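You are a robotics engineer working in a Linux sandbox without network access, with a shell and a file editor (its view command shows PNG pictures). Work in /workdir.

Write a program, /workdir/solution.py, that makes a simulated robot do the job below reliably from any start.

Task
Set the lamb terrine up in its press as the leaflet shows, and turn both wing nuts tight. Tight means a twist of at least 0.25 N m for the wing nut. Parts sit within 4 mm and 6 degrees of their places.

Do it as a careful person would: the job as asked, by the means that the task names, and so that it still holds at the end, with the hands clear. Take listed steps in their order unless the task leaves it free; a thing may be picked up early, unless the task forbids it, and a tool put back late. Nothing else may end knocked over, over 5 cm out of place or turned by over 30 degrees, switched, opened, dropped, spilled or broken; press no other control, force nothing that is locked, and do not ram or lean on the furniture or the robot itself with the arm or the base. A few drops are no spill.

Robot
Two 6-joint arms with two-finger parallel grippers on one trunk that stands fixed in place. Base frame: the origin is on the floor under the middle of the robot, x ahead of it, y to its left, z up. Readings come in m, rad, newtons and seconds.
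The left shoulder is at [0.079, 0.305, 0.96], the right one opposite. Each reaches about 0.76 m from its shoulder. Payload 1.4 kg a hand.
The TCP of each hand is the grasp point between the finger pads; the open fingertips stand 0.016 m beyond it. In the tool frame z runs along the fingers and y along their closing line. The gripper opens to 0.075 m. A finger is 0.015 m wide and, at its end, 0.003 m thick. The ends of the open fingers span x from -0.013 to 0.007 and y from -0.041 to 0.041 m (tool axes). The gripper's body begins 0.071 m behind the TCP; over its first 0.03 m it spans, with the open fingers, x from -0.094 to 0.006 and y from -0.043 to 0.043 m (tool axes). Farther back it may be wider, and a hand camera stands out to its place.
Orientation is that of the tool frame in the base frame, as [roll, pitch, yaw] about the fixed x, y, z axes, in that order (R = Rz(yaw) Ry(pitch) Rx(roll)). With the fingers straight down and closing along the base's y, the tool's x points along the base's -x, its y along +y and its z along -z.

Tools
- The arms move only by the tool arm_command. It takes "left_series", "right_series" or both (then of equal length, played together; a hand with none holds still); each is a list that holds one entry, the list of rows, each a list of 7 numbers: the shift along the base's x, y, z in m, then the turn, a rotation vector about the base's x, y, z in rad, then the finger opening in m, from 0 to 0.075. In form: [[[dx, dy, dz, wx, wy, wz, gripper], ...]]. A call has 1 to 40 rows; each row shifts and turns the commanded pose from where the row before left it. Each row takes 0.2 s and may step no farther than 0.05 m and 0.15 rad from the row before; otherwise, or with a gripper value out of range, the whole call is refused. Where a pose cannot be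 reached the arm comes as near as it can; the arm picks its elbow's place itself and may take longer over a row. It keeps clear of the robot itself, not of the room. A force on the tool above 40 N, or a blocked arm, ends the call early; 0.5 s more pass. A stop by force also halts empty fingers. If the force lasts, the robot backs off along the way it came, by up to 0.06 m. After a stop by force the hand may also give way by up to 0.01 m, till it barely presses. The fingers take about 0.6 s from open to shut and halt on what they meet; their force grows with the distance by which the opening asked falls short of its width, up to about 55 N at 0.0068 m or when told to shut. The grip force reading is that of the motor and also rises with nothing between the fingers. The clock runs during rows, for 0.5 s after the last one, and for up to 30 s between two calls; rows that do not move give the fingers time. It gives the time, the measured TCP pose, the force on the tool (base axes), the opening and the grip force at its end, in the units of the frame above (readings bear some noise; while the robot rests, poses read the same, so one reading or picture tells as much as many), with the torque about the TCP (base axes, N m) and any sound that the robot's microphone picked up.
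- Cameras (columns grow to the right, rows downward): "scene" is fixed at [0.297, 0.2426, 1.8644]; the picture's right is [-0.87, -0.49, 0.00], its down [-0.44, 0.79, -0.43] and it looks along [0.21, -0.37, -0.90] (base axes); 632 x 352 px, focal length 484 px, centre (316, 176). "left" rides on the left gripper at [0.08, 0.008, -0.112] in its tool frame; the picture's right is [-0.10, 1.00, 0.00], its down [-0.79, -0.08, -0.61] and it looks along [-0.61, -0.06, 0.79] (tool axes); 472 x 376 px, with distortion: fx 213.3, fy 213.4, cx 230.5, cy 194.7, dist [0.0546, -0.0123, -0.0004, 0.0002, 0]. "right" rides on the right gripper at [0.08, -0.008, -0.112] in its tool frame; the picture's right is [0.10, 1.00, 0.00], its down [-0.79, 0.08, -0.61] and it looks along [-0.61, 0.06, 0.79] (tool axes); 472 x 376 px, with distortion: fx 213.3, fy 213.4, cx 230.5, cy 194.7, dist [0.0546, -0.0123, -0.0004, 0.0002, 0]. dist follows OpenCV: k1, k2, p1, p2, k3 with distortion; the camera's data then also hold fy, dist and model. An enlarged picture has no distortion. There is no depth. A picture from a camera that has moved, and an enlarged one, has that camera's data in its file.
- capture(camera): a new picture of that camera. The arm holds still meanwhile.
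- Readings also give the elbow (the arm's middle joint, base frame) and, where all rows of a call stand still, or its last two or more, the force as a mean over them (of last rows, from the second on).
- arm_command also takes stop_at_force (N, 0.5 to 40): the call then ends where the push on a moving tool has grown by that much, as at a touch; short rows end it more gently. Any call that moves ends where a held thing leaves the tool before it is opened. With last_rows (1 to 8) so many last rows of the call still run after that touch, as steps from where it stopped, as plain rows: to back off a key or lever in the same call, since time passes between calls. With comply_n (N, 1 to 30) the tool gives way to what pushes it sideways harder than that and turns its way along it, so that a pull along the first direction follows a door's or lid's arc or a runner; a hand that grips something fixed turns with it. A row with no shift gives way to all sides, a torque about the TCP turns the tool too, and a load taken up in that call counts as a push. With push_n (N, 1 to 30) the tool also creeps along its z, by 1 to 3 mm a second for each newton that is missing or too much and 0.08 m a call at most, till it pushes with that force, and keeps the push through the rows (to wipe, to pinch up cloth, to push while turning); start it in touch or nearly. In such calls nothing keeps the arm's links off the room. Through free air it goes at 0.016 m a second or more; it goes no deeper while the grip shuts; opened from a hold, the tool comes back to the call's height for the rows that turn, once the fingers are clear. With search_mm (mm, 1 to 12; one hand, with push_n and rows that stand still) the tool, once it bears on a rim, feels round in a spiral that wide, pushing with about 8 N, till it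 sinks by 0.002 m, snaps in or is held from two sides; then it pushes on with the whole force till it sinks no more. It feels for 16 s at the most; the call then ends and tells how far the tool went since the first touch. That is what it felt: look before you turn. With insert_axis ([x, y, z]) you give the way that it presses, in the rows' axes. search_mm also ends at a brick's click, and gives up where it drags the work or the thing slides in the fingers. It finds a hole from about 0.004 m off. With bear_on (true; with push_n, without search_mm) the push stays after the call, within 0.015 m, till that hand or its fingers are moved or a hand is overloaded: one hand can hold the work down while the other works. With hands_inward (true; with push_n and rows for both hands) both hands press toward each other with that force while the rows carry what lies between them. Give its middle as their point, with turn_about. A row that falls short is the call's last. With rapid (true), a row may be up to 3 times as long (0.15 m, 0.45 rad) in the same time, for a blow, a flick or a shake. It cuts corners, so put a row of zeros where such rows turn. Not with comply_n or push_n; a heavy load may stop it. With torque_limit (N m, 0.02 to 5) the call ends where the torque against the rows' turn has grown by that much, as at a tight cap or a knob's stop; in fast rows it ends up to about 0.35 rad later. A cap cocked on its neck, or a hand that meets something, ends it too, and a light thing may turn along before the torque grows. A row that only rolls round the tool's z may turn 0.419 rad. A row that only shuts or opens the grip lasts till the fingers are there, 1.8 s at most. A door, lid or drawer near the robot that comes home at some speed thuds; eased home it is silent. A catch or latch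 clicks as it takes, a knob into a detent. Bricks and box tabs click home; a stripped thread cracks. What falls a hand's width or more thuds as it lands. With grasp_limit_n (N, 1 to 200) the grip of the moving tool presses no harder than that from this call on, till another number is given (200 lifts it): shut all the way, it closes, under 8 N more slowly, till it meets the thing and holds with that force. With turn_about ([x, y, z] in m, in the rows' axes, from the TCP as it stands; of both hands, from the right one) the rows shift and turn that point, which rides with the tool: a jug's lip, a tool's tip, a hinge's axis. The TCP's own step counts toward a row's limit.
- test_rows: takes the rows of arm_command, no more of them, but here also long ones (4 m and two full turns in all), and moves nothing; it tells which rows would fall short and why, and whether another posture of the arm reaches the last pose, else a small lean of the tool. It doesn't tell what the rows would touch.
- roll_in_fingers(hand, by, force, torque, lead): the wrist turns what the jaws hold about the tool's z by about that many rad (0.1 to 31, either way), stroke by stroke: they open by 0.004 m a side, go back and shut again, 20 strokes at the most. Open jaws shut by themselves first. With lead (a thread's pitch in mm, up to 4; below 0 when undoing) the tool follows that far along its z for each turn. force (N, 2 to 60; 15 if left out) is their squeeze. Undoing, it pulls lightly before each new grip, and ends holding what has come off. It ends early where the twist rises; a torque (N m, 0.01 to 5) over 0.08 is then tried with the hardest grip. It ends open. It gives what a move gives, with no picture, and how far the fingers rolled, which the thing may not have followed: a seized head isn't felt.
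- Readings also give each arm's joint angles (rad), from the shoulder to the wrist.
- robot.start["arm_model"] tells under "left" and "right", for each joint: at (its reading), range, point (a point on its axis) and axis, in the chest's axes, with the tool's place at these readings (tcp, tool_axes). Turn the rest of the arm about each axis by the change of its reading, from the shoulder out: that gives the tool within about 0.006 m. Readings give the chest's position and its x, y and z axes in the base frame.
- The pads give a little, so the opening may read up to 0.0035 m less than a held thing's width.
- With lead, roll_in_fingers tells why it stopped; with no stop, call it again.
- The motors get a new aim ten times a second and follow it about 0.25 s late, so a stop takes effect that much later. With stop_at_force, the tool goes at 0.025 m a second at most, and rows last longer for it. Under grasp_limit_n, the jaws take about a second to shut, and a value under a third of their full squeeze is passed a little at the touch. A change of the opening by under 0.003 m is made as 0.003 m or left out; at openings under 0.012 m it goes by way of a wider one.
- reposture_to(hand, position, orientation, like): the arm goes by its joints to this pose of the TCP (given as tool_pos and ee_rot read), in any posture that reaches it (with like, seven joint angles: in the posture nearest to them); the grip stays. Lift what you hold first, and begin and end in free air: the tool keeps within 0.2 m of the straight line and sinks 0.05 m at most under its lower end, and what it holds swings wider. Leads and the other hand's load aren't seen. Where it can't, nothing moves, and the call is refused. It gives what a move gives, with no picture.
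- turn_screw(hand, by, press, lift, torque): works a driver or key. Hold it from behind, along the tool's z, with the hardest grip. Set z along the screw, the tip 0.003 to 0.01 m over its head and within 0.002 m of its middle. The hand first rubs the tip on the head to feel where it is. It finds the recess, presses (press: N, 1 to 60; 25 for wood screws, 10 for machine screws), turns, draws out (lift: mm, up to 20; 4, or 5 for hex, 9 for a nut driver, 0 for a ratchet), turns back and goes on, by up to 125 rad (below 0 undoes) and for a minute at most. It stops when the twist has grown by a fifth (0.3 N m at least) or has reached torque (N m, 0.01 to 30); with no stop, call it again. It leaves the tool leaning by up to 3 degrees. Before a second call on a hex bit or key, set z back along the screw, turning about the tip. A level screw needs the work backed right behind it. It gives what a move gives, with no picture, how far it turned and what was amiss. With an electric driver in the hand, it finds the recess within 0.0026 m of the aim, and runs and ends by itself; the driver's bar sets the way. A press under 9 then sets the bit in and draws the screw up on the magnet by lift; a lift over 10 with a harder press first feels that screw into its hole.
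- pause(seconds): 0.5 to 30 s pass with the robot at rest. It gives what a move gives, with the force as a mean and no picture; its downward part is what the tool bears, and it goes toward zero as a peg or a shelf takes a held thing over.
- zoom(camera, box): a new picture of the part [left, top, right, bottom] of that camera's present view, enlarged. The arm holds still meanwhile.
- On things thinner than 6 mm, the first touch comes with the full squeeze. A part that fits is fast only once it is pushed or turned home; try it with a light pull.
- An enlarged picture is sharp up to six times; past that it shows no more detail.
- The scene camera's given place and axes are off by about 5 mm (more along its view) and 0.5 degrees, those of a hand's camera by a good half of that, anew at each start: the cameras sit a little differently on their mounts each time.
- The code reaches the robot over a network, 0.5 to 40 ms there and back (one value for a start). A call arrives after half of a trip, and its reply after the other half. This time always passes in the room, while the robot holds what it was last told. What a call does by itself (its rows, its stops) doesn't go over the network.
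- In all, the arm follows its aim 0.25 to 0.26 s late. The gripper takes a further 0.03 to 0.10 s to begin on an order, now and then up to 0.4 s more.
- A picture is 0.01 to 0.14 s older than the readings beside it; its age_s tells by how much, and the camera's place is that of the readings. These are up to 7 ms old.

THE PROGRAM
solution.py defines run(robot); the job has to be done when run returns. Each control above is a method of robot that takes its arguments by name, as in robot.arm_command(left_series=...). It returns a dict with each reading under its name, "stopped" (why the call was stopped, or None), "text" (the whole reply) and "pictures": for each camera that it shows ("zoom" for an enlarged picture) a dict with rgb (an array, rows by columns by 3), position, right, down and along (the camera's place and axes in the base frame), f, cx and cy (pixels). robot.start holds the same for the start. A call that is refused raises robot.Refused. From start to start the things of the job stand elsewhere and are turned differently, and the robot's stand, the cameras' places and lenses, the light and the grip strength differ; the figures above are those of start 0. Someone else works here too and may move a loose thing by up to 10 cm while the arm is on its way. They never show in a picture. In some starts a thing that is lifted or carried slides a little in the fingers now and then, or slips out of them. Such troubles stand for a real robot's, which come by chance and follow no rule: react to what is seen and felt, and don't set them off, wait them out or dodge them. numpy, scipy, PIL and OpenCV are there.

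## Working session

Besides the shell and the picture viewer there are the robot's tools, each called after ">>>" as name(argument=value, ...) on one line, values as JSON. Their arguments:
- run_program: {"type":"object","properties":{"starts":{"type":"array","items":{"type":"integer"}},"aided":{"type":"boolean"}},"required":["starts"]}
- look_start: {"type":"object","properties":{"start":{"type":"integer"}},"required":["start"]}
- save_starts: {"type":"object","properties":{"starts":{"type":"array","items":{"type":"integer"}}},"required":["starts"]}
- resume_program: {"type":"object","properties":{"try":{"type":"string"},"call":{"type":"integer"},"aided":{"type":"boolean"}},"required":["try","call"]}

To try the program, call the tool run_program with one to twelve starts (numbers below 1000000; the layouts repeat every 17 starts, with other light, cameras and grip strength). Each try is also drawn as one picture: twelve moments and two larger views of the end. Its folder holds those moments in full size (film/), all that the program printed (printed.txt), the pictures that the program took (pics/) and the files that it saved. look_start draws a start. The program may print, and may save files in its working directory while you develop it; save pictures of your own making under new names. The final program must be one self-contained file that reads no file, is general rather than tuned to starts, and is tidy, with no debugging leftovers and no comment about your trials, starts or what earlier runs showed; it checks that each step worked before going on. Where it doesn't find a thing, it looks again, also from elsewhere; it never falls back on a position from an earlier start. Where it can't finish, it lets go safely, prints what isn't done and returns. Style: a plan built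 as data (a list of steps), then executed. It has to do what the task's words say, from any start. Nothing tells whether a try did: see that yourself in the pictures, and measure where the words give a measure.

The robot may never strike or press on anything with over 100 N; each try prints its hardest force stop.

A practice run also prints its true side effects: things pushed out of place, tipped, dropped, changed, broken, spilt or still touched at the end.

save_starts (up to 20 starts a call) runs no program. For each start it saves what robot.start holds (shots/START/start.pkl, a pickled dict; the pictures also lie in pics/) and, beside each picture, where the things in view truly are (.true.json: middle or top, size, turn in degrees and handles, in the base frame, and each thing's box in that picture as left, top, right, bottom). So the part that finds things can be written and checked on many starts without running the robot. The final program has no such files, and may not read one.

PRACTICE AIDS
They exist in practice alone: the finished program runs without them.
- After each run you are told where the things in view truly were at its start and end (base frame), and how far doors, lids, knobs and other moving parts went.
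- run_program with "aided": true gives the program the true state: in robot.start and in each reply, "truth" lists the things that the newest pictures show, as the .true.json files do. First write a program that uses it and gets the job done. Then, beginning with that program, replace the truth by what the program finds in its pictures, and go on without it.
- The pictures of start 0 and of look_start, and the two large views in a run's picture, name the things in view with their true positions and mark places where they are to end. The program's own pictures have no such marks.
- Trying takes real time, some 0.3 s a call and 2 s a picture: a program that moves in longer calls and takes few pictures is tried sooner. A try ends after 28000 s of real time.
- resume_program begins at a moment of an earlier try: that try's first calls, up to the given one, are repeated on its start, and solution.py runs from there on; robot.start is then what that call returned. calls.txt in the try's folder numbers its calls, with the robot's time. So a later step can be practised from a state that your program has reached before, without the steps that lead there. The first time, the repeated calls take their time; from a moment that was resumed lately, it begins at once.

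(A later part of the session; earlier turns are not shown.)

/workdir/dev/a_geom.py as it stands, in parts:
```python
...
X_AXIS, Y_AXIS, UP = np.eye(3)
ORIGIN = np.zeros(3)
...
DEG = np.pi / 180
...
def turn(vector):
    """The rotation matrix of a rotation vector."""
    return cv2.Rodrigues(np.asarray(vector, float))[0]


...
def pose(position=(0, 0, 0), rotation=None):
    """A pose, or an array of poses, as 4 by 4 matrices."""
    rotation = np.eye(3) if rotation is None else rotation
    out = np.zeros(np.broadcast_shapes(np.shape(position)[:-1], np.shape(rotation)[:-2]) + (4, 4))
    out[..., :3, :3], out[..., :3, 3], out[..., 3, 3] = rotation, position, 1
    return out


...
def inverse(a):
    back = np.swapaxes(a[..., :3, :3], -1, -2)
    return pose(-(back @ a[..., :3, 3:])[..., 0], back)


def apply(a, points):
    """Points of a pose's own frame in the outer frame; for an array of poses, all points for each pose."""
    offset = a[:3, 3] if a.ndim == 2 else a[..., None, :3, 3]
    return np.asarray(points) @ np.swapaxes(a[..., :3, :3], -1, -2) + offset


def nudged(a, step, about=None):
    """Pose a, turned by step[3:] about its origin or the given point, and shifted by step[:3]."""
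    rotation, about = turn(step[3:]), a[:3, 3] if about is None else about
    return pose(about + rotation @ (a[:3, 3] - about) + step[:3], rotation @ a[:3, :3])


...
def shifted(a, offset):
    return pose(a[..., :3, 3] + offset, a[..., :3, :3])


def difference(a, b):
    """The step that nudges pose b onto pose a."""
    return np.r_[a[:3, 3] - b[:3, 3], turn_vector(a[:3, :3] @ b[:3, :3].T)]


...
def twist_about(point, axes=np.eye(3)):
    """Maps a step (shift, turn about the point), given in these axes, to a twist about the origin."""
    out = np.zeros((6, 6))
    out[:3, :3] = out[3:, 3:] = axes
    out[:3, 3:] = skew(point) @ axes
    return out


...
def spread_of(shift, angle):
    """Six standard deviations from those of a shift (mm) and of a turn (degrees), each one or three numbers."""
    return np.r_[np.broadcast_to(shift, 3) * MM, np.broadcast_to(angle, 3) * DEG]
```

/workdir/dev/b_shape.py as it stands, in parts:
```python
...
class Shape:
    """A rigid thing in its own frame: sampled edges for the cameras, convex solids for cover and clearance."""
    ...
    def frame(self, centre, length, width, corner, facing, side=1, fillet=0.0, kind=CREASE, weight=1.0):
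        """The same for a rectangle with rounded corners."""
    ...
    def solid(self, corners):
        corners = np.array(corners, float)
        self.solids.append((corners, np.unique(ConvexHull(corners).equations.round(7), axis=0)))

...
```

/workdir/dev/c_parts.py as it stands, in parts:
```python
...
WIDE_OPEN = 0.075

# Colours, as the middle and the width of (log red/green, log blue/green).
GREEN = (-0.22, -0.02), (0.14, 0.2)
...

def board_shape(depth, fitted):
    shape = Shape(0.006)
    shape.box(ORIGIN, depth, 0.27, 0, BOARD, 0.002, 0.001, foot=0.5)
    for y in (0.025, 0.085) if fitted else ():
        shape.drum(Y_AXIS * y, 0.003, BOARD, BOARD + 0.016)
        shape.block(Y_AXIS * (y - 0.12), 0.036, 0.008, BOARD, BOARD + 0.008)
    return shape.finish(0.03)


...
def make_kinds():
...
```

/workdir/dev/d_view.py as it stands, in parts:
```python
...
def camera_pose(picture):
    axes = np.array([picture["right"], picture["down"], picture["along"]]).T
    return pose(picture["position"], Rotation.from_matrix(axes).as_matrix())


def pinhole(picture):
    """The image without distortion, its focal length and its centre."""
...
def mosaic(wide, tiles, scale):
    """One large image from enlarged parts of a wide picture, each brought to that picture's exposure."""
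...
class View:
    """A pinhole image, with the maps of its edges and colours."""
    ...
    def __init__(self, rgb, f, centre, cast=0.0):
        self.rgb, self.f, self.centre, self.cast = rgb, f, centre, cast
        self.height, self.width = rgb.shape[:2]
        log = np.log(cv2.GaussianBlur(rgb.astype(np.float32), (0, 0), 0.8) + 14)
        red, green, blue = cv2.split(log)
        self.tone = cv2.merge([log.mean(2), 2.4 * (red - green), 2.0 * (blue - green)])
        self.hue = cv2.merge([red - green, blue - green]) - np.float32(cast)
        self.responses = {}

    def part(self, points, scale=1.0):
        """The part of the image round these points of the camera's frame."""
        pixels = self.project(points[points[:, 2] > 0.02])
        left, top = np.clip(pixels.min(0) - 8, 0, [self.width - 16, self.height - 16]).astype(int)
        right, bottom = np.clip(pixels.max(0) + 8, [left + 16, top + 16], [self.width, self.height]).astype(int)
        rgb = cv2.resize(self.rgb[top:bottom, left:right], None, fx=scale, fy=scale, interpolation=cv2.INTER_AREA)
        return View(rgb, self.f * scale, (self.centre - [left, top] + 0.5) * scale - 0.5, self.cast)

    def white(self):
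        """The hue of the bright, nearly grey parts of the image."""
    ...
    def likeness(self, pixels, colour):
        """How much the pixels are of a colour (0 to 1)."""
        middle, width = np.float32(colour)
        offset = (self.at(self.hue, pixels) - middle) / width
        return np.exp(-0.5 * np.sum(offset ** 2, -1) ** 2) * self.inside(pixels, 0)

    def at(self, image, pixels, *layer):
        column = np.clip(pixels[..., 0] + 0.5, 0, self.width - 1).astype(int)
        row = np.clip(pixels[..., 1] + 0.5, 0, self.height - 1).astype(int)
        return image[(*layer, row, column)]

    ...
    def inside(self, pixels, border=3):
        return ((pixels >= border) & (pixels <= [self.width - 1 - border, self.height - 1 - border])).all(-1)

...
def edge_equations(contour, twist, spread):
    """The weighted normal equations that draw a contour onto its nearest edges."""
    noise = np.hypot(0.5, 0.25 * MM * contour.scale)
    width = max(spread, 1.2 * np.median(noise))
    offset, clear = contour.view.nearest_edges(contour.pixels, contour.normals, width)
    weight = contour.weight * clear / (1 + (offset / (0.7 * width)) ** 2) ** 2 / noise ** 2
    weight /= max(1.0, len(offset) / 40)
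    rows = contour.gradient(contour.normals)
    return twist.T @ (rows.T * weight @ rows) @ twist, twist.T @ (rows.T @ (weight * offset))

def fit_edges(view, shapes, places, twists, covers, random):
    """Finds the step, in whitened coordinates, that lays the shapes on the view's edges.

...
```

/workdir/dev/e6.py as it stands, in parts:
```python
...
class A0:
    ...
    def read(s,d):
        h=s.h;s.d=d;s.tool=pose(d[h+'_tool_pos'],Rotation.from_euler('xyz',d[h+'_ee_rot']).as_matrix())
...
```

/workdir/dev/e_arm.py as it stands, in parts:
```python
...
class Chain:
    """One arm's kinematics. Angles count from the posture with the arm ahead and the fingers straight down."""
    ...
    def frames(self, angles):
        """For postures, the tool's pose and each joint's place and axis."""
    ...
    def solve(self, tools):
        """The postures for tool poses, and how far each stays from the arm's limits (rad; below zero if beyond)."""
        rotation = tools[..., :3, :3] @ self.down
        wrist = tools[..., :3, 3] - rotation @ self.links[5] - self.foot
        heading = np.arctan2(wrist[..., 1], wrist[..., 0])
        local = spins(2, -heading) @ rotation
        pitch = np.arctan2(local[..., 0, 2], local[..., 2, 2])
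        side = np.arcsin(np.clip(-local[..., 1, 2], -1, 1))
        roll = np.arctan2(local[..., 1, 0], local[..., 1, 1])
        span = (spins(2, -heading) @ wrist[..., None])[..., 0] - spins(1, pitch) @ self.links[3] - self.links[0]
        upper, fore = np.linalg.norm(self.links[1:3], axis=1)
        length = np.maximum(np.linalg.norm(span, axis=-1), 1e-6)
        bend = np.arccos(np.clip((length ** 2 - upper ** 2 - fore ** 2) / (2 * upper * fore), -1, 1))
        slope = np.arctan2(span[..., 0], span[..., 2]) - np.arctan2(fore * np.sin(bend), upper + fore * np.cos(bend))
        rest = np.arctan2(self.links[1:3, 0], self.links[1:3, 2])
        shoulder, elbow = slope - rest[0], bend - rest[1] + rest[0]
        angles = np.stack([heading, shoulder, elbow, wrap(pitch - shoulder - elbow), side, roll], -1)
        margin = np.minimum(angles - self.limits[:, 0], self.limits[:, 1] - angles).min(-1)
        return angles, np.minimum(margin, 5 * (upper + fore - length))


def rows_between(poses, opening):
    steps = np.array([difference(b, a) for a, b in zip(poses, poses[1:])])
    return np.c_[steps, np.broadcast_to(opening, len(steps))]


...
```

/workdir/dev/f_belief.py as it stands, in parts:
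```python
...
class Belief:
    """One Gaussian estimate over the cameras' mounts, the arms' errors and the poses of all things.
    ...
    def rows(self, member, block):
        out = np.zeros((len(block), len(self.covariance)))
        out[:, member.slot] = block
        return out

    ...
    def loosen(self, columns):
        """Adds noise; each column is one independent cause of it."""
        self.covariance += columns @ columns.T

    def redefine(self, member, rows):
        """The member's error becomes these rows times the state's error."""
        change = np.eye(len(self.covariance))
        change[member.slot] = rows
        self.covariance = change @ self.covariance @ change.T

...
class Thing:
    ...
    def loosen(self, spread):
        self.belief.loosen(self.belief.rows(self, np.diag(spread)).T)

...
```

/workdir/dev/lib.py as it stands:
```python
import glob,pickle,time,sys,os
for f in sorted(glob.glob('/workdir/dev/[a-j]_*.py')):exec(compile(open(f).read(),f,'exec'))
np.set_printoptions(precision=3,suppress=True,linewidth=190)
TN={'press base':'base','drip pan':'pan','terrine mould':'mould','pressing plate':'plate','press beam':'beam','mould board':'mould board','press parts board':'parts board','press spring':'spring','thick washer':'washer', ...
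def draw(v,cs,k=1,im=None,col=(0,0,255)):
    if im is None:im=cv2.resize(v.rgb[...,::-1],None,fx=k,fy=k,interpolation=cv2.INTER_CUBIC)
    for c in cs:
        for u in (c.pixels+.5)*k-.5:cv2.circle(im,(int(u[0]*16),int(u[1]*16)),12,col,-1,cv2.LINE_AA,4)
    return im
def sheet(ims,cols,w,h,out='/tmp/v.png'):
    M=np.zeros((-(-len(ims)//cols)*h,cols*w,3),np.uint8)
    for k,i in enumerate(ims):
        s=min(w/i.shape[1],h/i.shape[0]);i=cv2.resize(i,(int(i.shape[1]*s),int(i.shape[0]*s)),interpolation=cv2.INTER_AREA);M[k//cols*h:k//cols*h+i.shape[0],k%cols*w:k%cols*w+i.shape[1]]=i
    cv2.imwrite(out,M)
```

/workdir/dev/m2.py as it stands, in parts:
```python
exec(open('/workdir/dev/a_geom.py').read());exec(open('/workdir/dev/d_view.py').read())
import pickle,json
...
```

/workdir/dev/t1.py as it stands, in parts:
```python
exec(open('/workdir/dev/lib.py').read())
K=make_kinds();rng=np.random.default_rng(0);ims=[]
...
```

```bash
cd /workdir; grep -n "SHORT" dev/*.py | cut -c1-300; python - <<'E'
import pickle
d=pickle.load(open('/workdir/runs/008_start17/survey.pkl','rb'))
print(d['hand'][0][1]['text']); print(d['hand'][0][1].keys())
print({k:(v if k!='rgb' else v.shape) for k,v in d['hand'][0][2].items()})
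print({k:(v if k!='rgb' else v.shape) for k,v in d['hand'][0][3].items()})
E
head -5 runs/005_start5/calls.txt | cut -c1-300; grep -i -m5 "short\|stop" runs/00[3-7]*/calls.txt | cut -c1-300; cat dev/x1.py | head -40 | cut -c1-200
```

```text
dev/x1.py:23:            print('SHORT',q,s.q,d['stopped'],[l for l in d['text'].split('\n') if not l.startswith(('left_','right_','chest'))]);s.qc=s.q.copy()
t: 17.9
left_tool_pos: [0.2691, 0.171, 0.9986]
left_ee_rot: [-3.141, -0.002, 2.843]
left_wrist_force: [1.4, 0.9, 0.7]
left_moment: [-0.06, 0.03, -0.03]
left_finger_gap: 0.0749
left_grip_force: 0.0
left_joint angles: [0.513, 0.066, 0.0, 1.684, 1.395, 1.571, 0.216]
left_elbow: [0.092, 0.2822, 1.2232]
right_tool_pos: [0.0905, -0.52, 0.999]
right_ee_rot: [-3.136, -0.004, 1.709]
right_wrist_force: [0.4, 0.4, -1.3]
right_moment: [-0.02, 0.03, -0.01]
right_finger_gap: 0.0749
right_grip_force: 0.1
right_joint angles: [-1.429, -0.019, 0.0, 1.77, 1.395, 1.576, 0.002]
right_elbow: [0.062, -0.315, 1.2239]
left joints allow a turn about the tool's z of: [2.443, -1.92]
chest position: [0.0001, -0.0001, 0.9601]
chest axes: [[1.0, 0.0, 0.0], [0.0, 1.0, 0.0], [0.0, 0.0, 1.0]]
dict_keys(['stopped', 'text', 't', 'left_tool_pos', 'left_ee_rot', 'left_wrist_force', 'left_moment', 'left_finger_gap', 'left_grip_force', 'left_joint angles', 'left_elbow', 'right_tool_pos', 'right_ee_rot', 'right_wrist_force', 'right_moment', 'right_finger_gap', 'right_grip_force', 'right_joint angles', 'right_elbow', "left joints allow a turn about the tool's z of", 'chest position', 'chest axes', 'truth', 'pictures'])
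{'position': array([0.1954, 0.2015, 1.1104]), 'right': array([ 3.860e-01,  9.226e-01, -3.000e-04]), 'down': array([ 0.7307, -0.3055,  0.6105]), 'along': array([ 0.5631, -0.2358, -0.792 ]), 'f': 213.3, 'cx': 230.5, 'cy': 194.7, 'fy': 213.4, 'dist': array([ 0.0546, -0.0123, -0.0004,  0.0002,  0.    ]), 'model': 'radial', 'age_s': 0.045, 'rgb': (376, 472, 3)}
{'position': array([0.1954, 0.2015, 1.1104]), 'right': array([ 3.860e-01,  9.226e-01, -4.000e-04]), 'down': array([ 0.7308, -0.3055,  0.6104]), 'along': array([ 0.563 , -0.2358, -0.7921]), 'f': 532.2, 'cx': 225.1, 'cy': 209.3, 'age_s': 0.029, 'rgb': (376, 472, 3)}
1 3.8 s arm_command
2 4.5 s arm_command
3 6.8 s arm_command
4 8.4 s arm_command
5 8.4 s capture
import time,pickle
np.set_printoptions(precision=4,suppress=True,linewidth=170)
LOG=[]
class Arm:
    def __init__(s,robot,h):
        s.r=robot;s.h=h;s.K=Kin(robot.start['arm_model'][h],np.array([0,0,.96]));s.read(robot.start);s.qc=s.q.copy();s.g=0.075
    def read(s,d):
        s.d=d;h=s.h
        s.p=np.array(d[h+'_tool_pos']);s.R=Rot.from_euler('xyz',d[h+'_ee_rot']).as_matrix()
        s.f=np.array(d[h+'_wrist_force']);s.m=np.array(d[h+'_moment']);s.gap=d[h+'_finger_gap'];s.gf=d[h+'_grip_force']
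        s.q=s.K.ik(s.p,s.R,np.array(d[h+'_joint angles'])[[0,1,3,4,5,6]])[0]
    def goq(s,q,g=None,v=0.04,w=0.13,hold=1,**kw):
        if g is not None:s.g=g
        n=1
        while 1:
            Q=[s.K.fk(s.qc+(q-s.qc)*k/n) for k in range(n+1)]
            rows=np.array([[*(b[0]-a[0]),*logr(b[1]@a[1].T),s.g] for a,b in zip(Q,Q[1:])])
            if np.linalg.norm(rows[:,:3],axis=1).max()<=v and np.linalg.norm(rows[:,3:6],axis=1).max()<=w:break
            n+=1
        d=s.r.arm_command(**{s.h+'_series':[rows.tolist()+[[0,0,0,0,0,0,s.g]]*hold]},**kw);s.read(d)
        LOG.append(dict(k='move',h=s.h,q0=s.qc.copy(),qc=q.copy(),q=s.q.copy(),f=s.f,m=s.m));s.qc=q.copy()
        if d['stopped'] or np.abs(s.q-q).max()>0.04:
            print('SHORT',q,s.q,d['stopped'],[l for l in d['text'].split('\n') if not l.startswith(('left_','right_','chest'))]);s.qc=s.q.copy()
        return d
    def go(s,p,R,**kw):
        q,e=s.K.ik(np.array(p,float),R,s.qc)
        if e>1e-4:print('noik',p);return
        return s.goq(q,**kw)
    def pic(s,box=None,cam=None):
        d=s.r.zoom(camera=cam or s.h,box=box) if box else s.r.capture(camera=cam or s.h)
        p=list(d['pictures'].values())[0];LOG.append(dict(k='pic',h=cam or s.h,pic=p,q=s.q.copy(),p=s.p,R=s.R,gap=s.gap,truth=d.get('truth')));return p
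```

```bash
cd /workdir/dev; python - <<'E'
import re
p='c_parts.py';s=open(p).read()
old=s[s.index("# Colours, as"):s.index("def board_shape")]
new='''# Colours in (log red/green, log blue/green): the middle, the width, and how far a window's glare may shift them.
GLARE = np.float32([-0.55, 0.83])
GREEN = (-0.22, -0.02), (0.14, 0.18), 0.26
BLUE = (-0.42, 0.55), (0.4, 0.35), 0.01
BRASS = (0.22, -0.75), (0.17, 0.22), 0.42
PINE = (0.22, -0.28), (0.1, 0.14), 0.08
WALNUT = (0.3, -0.24), (0.11, 0.15), 0.33
MEAT = (0.36, -0.17), (0.12, 0.13), 0.18
STEEL = (-0.03, 0.05), (0.18, 0.18), 0.22


'''
s=s.replace(old,new);open(p,'w').write(s)
p='d_view.py';s=open(p).read()
s=s.replace('''        middle, width = np.float32(colour)
        offset = (self.at(self.hue, pixels) - middle) / width
        return np.exp(-0.5 * np.sum(offset ** 2, -1) ** 2) * self.inside(pixels, 0)
''','''        if colour not in self.colours:
            middle, width, glare = map(np.float32, colour)
            offset, drift = (self.hue - middle) / width, GLARE * glare / width
            offset -= np.clip(offset @ drift / (drift @ drift), 0, 1)[..., None] * drift
            self.colours[colour] = np.pad(np.exp(-0.5 * np.sum(offset ** 2, -1) ** 2)[1:-1, 1:-1], 1)
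        return self.at(self.colours[colour], pixels)
''').replace("self.responses = {}","self.colours, self.responses = {}, {}")
s=s.replace("twist.T @ (rows.T @ (weight * offset))\n\ndef","twist.T @ (rows.T @ (weight * offset))\n\n\ndef")
open(p,'w').write(s)
E
python t1.py 0 12 2>&1 | cut -c1-230
```

```text
17 28s  mou 0.90 par 0.91 9mm bas 0.69 8mm mou 0.94 9mm pan 0.78 10mm pla 0.88 9mm bea 0.91 9mm spr 0.91 10mm(3/0) spr 0.88 9mm(2/0) nut 0.90 9mm(89/90) nut 0.88 10mm(89/90) was 0.93 9mm was 0.92 9mm
18 27s  mou 0.98 par 0.96 6mm bas 0.76 2mm mou 0.92 3mm pan 0.82 4mm pla 0.93 3mm bea 0.89 5mm spr 0.92 5mm(3/0) spr 0.86 4mm(0/0) nut 0.88 5mm(89/90) nut 0.88 6mm(90/90) was 0.95 9mm was 0.94 5mm
19 25s  mou 0.89 12mm par 0.85 14mm bas 0.72 9mm mou 0.95 13mm pan 0.79 13mm pla 0.90 14mm bea 0.89 13mm spr 0.90 14mm(2/0) spr 0.86 13mm(47/62) nut 0.92 16mm(86/87) nut 0.87 15mm(89/90) was 0.95 14mm was 0.94 18mm
20 27s  mou 0.92 6mm par 0.90 6mm bas 0.71 3mm mou 0.95 6mm pan 0.80 7mm pla 0.89 5mm bea 0.89 5mm spr 0.94 5mm(1/0) spr 0.82 5mm(0/0) nut 0.94 4mm(3/0) nut 0.91 4mm(90/90) was 0.97 5mm was 0.96 6mm
21 24s  mou 0.87 9mm par 0.84 9mm bas 0.77 7mm mou 0.94 9mm pan 0.78 9mm pla 0.89 8mm bea 0.91 9mm spr 0.87 8mm(1/0) spr 0.85 9mm(0/0) nut 0.92 11mm(90/90) nut 0.89 10mm(87/87) was 0.96 10mm was 0.96 11mm
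22 27s  mou 0.84 13mm par 0.94 14mm bas 0.74 10mm mou 0.93 14mm pan 0.78 15mm pla 0.88 12mm bea 0.91 13mm spr 0.90 12mm(4/0) spr 0.89 14mm(0/0) nut 0.95 12mm(10/0) nut 0.90 12mm(91/91) was 0.94 14mm was 0.92 14mm
23 26s  mou 0.88 par 0.83 4mm bas 0.70 5mm mou 0.90 3mm pan 0.77 3mm pla 0.91 3mm bea 0.90 6mm spr 0.92 3mm(3/0) spr 0.88 5mm(2/0) nut 0.91 5mm(90/90) nut 0.90 5mm(92/92) was 0.95 6mm was 0.95 7mm
24 26s  mou 0.97 14mm par 0.96 14mm bas 0.73 15mm mou 0.95 13mm pan 0.79 15mm pla 0.86 14mm bea 0.88 15mm spr 0.89 14mm(0/0) spr 0.85 16mm(1/0) nut 0.91 13mm(91/90) nut 0.88 17mm(88/90) was 0.95 14mm was 0.95 14mm
25 28s  mou 0.61 par 0.49 137mm bas 0.81 13mm mou 0.88 15mm pan 0.74 16mm pla 0.92 15mm bea 0.92 18mm spr 0.83 13mm(67/90) spr 0.82 11mm(3/0) nut 0.92 11mm(89/90) nut 0.86 24mm(88/89) was 0.85 11mm was 0.84 11mm
26 29s  mou 0.91 par 0.96 8mm bas 0.78 8mm mou 0.91 8mm pan 0.85 9mm pla 0.93 8mm bea 0.90 8mm spr 0.89 10mm(72/90) spr 0.85 8mm(1/0) nut 0.87 7mm(89/90) nut 0.87 7mm(89/90) was 0.96 8mm was 0.95 9mm
27 29s  mou 0.98 par 0.96 12mm bas 0.75 11mm mou 0.93 12mm pan 0.84 12mm pla 0.91 12mm bea 0.89 13mm spr 0.91 12mm(79/90) spr 0.85 11mm(0/0) nut 0.94 12mm(92/92) nut 0.85 11mm(87/90) was 0.96 14mm was 0.96 15mm
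28 31s  mou 0.85 18mm par 0.88 18mm bas 0.76 17mm mou 0.94 19mm pan 0.83 19mm pla 0.80 18mm bea 0.89 17mm spr 0.87 14mm(1/90) spr 0.88 17mm(101/90) nut 0.92 17mm(85/90) nut 0.90 17mm(94/90) was 0.97 17mm was 0.96 18mm
```

```bash
cd /workdir/dev; cat > /tmp/q.py <<'E'
exec(open('/workdir/dev/lib.py').read())
K=make_kinds();rng=np.random.default_rng(0);ims=[]
for n in(25,28):
    D=pickle.load(open(f'/workdir/runs/008_start{n}/survey.pkl','rb'));cast=View(*pinhole(D['wide'])).white();v=View(*mosaic(D['wide'],[p for b,p in D['tiles']],4),cast);C=camera_pose(D['wide'])
    tr=[t for t in D['start']['truth']+D['truth'] if TN.get(t['name'],'').endswith('board')]
    pts=np.array([np.array(t['centre'])+[x,y,0] for t in tr for x in(-.14,.17) for y in(-.16,.16)]+[[.5,.3,.73]])
    w=v.part(apply(inverse(C),pts),.7);im=w.rgb[...,::-1].copy();ims.append(im)
    L=w.likeness(np.stack(np.meshgrid(np.arange(w.width),np.arange(w.height)),-1),PINE);ims.append(np.repeat((L*255).astype(np.uint8)[...,None],3,2))
    print([(t['name'],t['centre'],t['yaw']) for t in tr],[(t['centre'],t['tilt']) for t in D['truth'] if 'spring' in t['name']])
sheet(ims,2,800,520)
E
python /tmp/q.py
```

```text
[('press parts board', [0.415, -0.125, 0.743], -90.0)] [([0.543, -0.106, 0.739], 90), ([0.443, -0.072, 0.755], 0)]
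[('press parts board', [0.509, -0.128, 0.743], -93.0), ('mould board', [0.505, 0.177, 0.735], -89.0)] [([0.635, 0.002, 0.745], 0), ([0.632, 0.031, 0.739], 90)]
```

View /tmp/v.png

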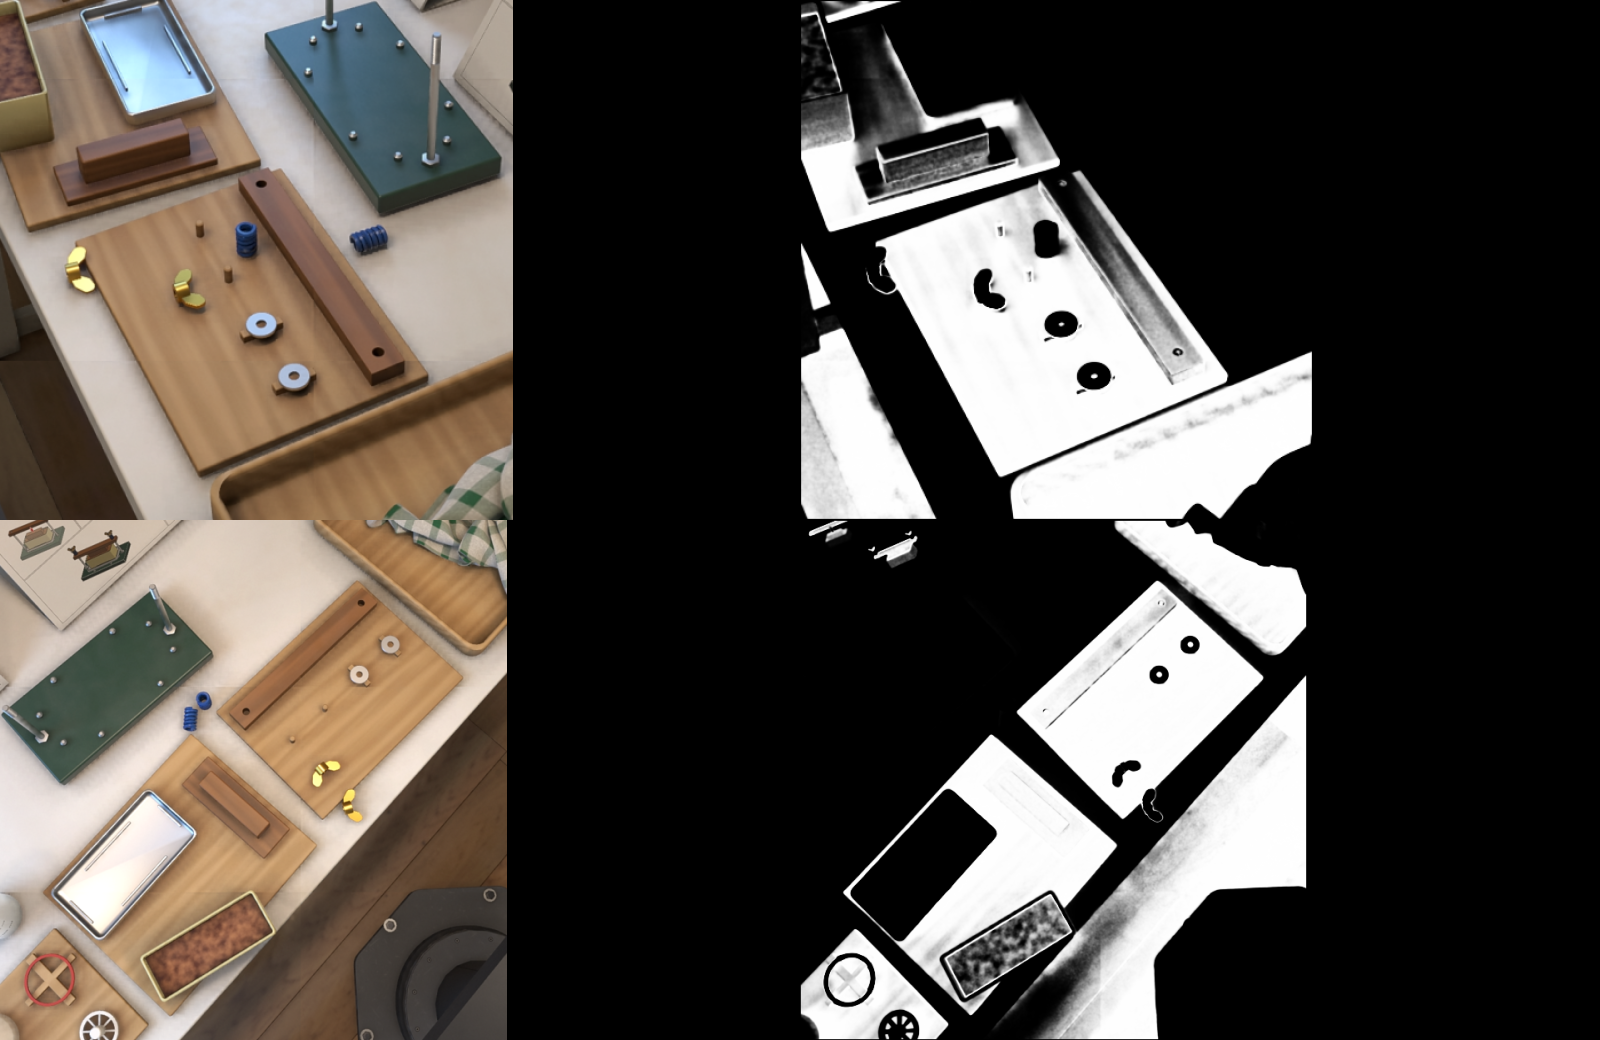

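```bash
cd /workdir/dev; sed -i 's/^PINE = .*/PINE = (0.22, -0.28), (0.1, 0.14), 0.2/' c_parts.py
python - <<'E'
p='e_arm.py';s=open(p).read()
s=s[:s.index("def rows_between")]
s+='''class Hand:
    """One arm: what it reads, what it was last told, and how far its readings are believed to be off.

    Its errors are, for each joint, an offset, a flex under gravity and a play, and a small wander of the tool."""
    STIFFNESS = np.array([80, 80, 80, 40, 40, 40])
    WANDER = spread_of(0.6, 0.15)

    def __init__(self, name, start, belief):
        self.name, self.side = name, 1 if name == "left" else -1
        self.chain = Chain(start["arm_model"][name], np.array(start["chest position"]))
        self.errors, self.play, self.trim, self.load = np.zeros(24), np.zeros(6), np.zeros(6), 0.0
        belief.add(self, np.r_[np.full(6, 0.03), 0, 0.004, 0.004, 0.01, 0.01, 0.01, np.full(6, 0.0025), self.WANDER])
        self.angles = None
        self.note(start)
        self.aim, self.opening = self.angles, WIDE_OPEN
        self.rest = pose((0.09, self.side * 0.52, 1.0), turn(UP * self.side * 1.43) @ self.chain.down)

    def note(self, reply):
        """Takes in the readings of a reply."""
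        before = self.angles
        self.gap, self.moment = reply[self.name + "_finger_gap"], np.array(reply[self.name + "_moment"])
        self.set_reading(pose(reply[self.name + "_tool_pos"],
                              Rotation.from_euler("xyz", reply[self.name + "_ee_rot"]).as_matrix()))
        if before is not None:
            self.play = np.clip(self.play + (self.angles - before) / 0.01, -1, 1)
            self.wander(np.exp(-np.linalg.norm(self.angles - before) / 0.4))

    def set_reading(self, read):
        self.read, self.angles = read, self.chain.solve(read)[0]

    def wander(self, kept):
        """Forgets all but this share of the tool's wander."""
        self.errors[18:] *= kept
        self.belief.redefine(self, self.belief.rows(self, np.diag(np.r_[np.ones(18), np.full(6, kept)])))
        self.belief.loosen(self.belief.rows(self, np.eye(24)[18:]).T * self.WANDER * np.sqrt(1 - kept ** 2))

    def torques(self, angles):
        """The torques of gravity at the joints: of the arm's own weight, and of its load."""
        tool, places, axes = self.chain.frames(angles)
        joint = np.moveaxis(places, -2, 0)
        weights = [(0.9, (joint[1] + joint[2]) / 2, 1), (0.9, (joint[2] + joint[3]) / 2, 2), (0.4, joint[3], 2),
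                   (0.4, joint[5], 4), (0.9, tool[..., :3, :] @ [-0.03, 0, -0.12, 1], 5), (self.load, tool[..., :3, 3], 5)]
        lever = np.cross(-9.81 * UP, axes)
        torques = [mass * np.sum((point[..., None, :] - places) * lever, -1) * (np.arange(6) <= last)
                   for mass, point, last in weights]
        return sum(torques[:-1]), torques[-1]

    def bias(self, angles, errors):
        return errors[:6] + errors[6:12] * sum(self.torques(angles)) + errors[12:18] * self.play

    def tool_at(self, angles, errors=None):
        """Where the tool truly is at these readings."""
        errors = self.errors if errors is None else errors
        tool = self.chain.tool(angles + self.bias(angles, errors))
        return pose(tool[..., :3, 3] + errors[18:21], turn(errors[21:]) @ tool[..., :3, :3])

    def place(self, step=None):
        return self.tool_at(self.angles, None if step is None else self.errors + step[self.slot])

    def twists(self):
        tool, places, axes = self.chain.frames(self.angles + self.bias(self.angles, self.errors))
        joints = np.c_[np.cross(places, axes), axes].T
        return self.belief.rows(self, np.c_[joints, joints * sum(self.torques(self.angles)), joints * self.play,
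                                            twist_about(tool[:3, 3])])

    def correct(self, step):
        self.errors = self.errors + step[self.slot]

    def postures(self, tools):
        """The readings at which the tool truly has these poses, and how far they stay from the arm's limits."""
        true, stretch = self.chain.solve(shifted(pose(ORIGIN, turn(-self.errors[21:])) @ shifted(tools, -tools[..., :3, 3]),
                                                 tools[..., :3, 3] - self.errors[18:21]))
        angles = true - self.bias(true - self.errors[:6], self.errors)
        return angles, np.minimum(stretch, self.chain.margin(angles))

    def aims(self, postures):
        """What the arm is to be told so that it comes to these postures in spite of its load and its friction."""
        return postures - self.torques(postures)[1] / self.STIFFNESS + self.trim

    def rows(self, aims, openings):
        """The rows from the present aim through these aims."""
        tools = self.chain.tool(np.vstack([self.aim, aims]))
        return np.c_[[difference(b, a) for a, b in zip(tools, tools[1:])], np.broadcast_to(openings, len(aims))]

    def arm_shape(self):
        """The forearm and the upper arm, roughly, in the base frame."""
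        shape, joints = Shape(1), self.chain.frames(self.angles)[1]
        for ends in (joints[1:3], joints[2:4]):
            shape.solid([end + 0.06 * sign * axis for end in ends for sign in (1, -1) for axis in np.eye(3)])
        return shape


def line(a, b, step, step_turn=0.1):
    """Poses from a, which is left out, straight to b."""
    change = difference(b, a)
    count = int(max(np.linalg.norm(change[:3]) / step, np.linalg.norm(change[3:]) / step_turn)) + 1
    return np.array([nudged(a, change * (k + 1) / count) for k in range(count)])

'''
s=s.replace('''        """The postures for tool poses, and how far each stays from the arm's limits (rad; below zero if beyond)."""''','''        """The postures for tool poses, and how far each stays from full stretch (about rad; below zero if beyond)."""''')
s=s.replace('''        margin = np.minimum(angles - self.limits[:, 0], self.limits[:, 1] - angles).min(-1)
        return angles, np.minimum(margin, 5 * (upper + fore - length))
''','''        return angles, 5 * (upper + fore - length)

    def margin(self, angles):
        return np.minimum(angles - self.limits[:, 0], self.limits[:, 1] - angles).min(-1)
''')
open(p,'w').write(s)
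E
cat > /tmp/q.py <<'E'
exec(open('/workdir/dev/lib.py').read())
D=pickle.load(open('/workdir/runs/008_start17/survey.pkl','rb'))
B=Belief();H={h:Hand(h,D['start'],B) for h in('left','right')}
h=H['right'];print(h.chain.limits/DEG,h.chain.links)
yaw=np.arctan2(-.058+.3,.592-.06)*.7
T=pose([.592,-.058,.7984],turn(UP*yaw)@turn(-Y_AXIS*1.0)@h.chain.down);print(T)
q,m=h.postures(T);print(q,m);h.load=.8
for K in([80,80,80,40,40,40],[80,80,80,10,10,10],[80,80,80,20,20,20]):
  print(difference(h.chain.tool(q+h.torques(q)[1]/K),T))
h.errors=np.random.default_rng(0).normal(0,1,24)*np.sqrt(np.diag(B.covariance))[h.slot]
q,m=h.postures(T);print(difference(h.tool_at(q),T)*1e3)
st=np.zeros(48);st[h.slot]=np.random.default_rng(1).normal(0,1e-4,24);tw=h.twists()@st;d=difference(h.place(st),h.place());print(d*1e4,(np.linalg.solve(twist_about(h.place()[:3,3]),tw))*1e4)
E
python /tmp/q.py
```

```text
[[-148.  173.]
 [ -88.  118.]
 [ -88.   85.]
 [-178.   -2.]
 [ -88.   88.]
 [-118.  118.]] [[ 0.02  -0.     0.041]
 [-0.     0.     0.264]
 [ 0.245  0.     0.06 ]
 [-0.    -0.    -0.074]
 [ 0.     0.     0.   ]
 [-0.044  0.    -0.166]]
[[-0.516 -0.294  0.804  0.592]
 [-0.159  0.956  0.248 -0.058]
 [-0.841  0.    -0.54   0.798]
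 [ 0.     0.     0.     1.   ]]
[ 0.459  0.854  0.114 -1.962 -0.134 -0.087] 0.6446290225332465
[-0.026 -0.013 -0.049 -0.055  0.113  0.002]
[-0.045 -0.021 -0.064 -0.097  0.208  0.006]
[-0.032 -0.015 -0.054 -0.069  0.145  0.003]
[ 0.291  0.145  0.673  0.652 -1.309  0.003]
[-1.255 -0.055 -1.963  0.368  8.269  1.781] [-1.256 -0.054 -1.965  0.377  8.273  1.753]
```

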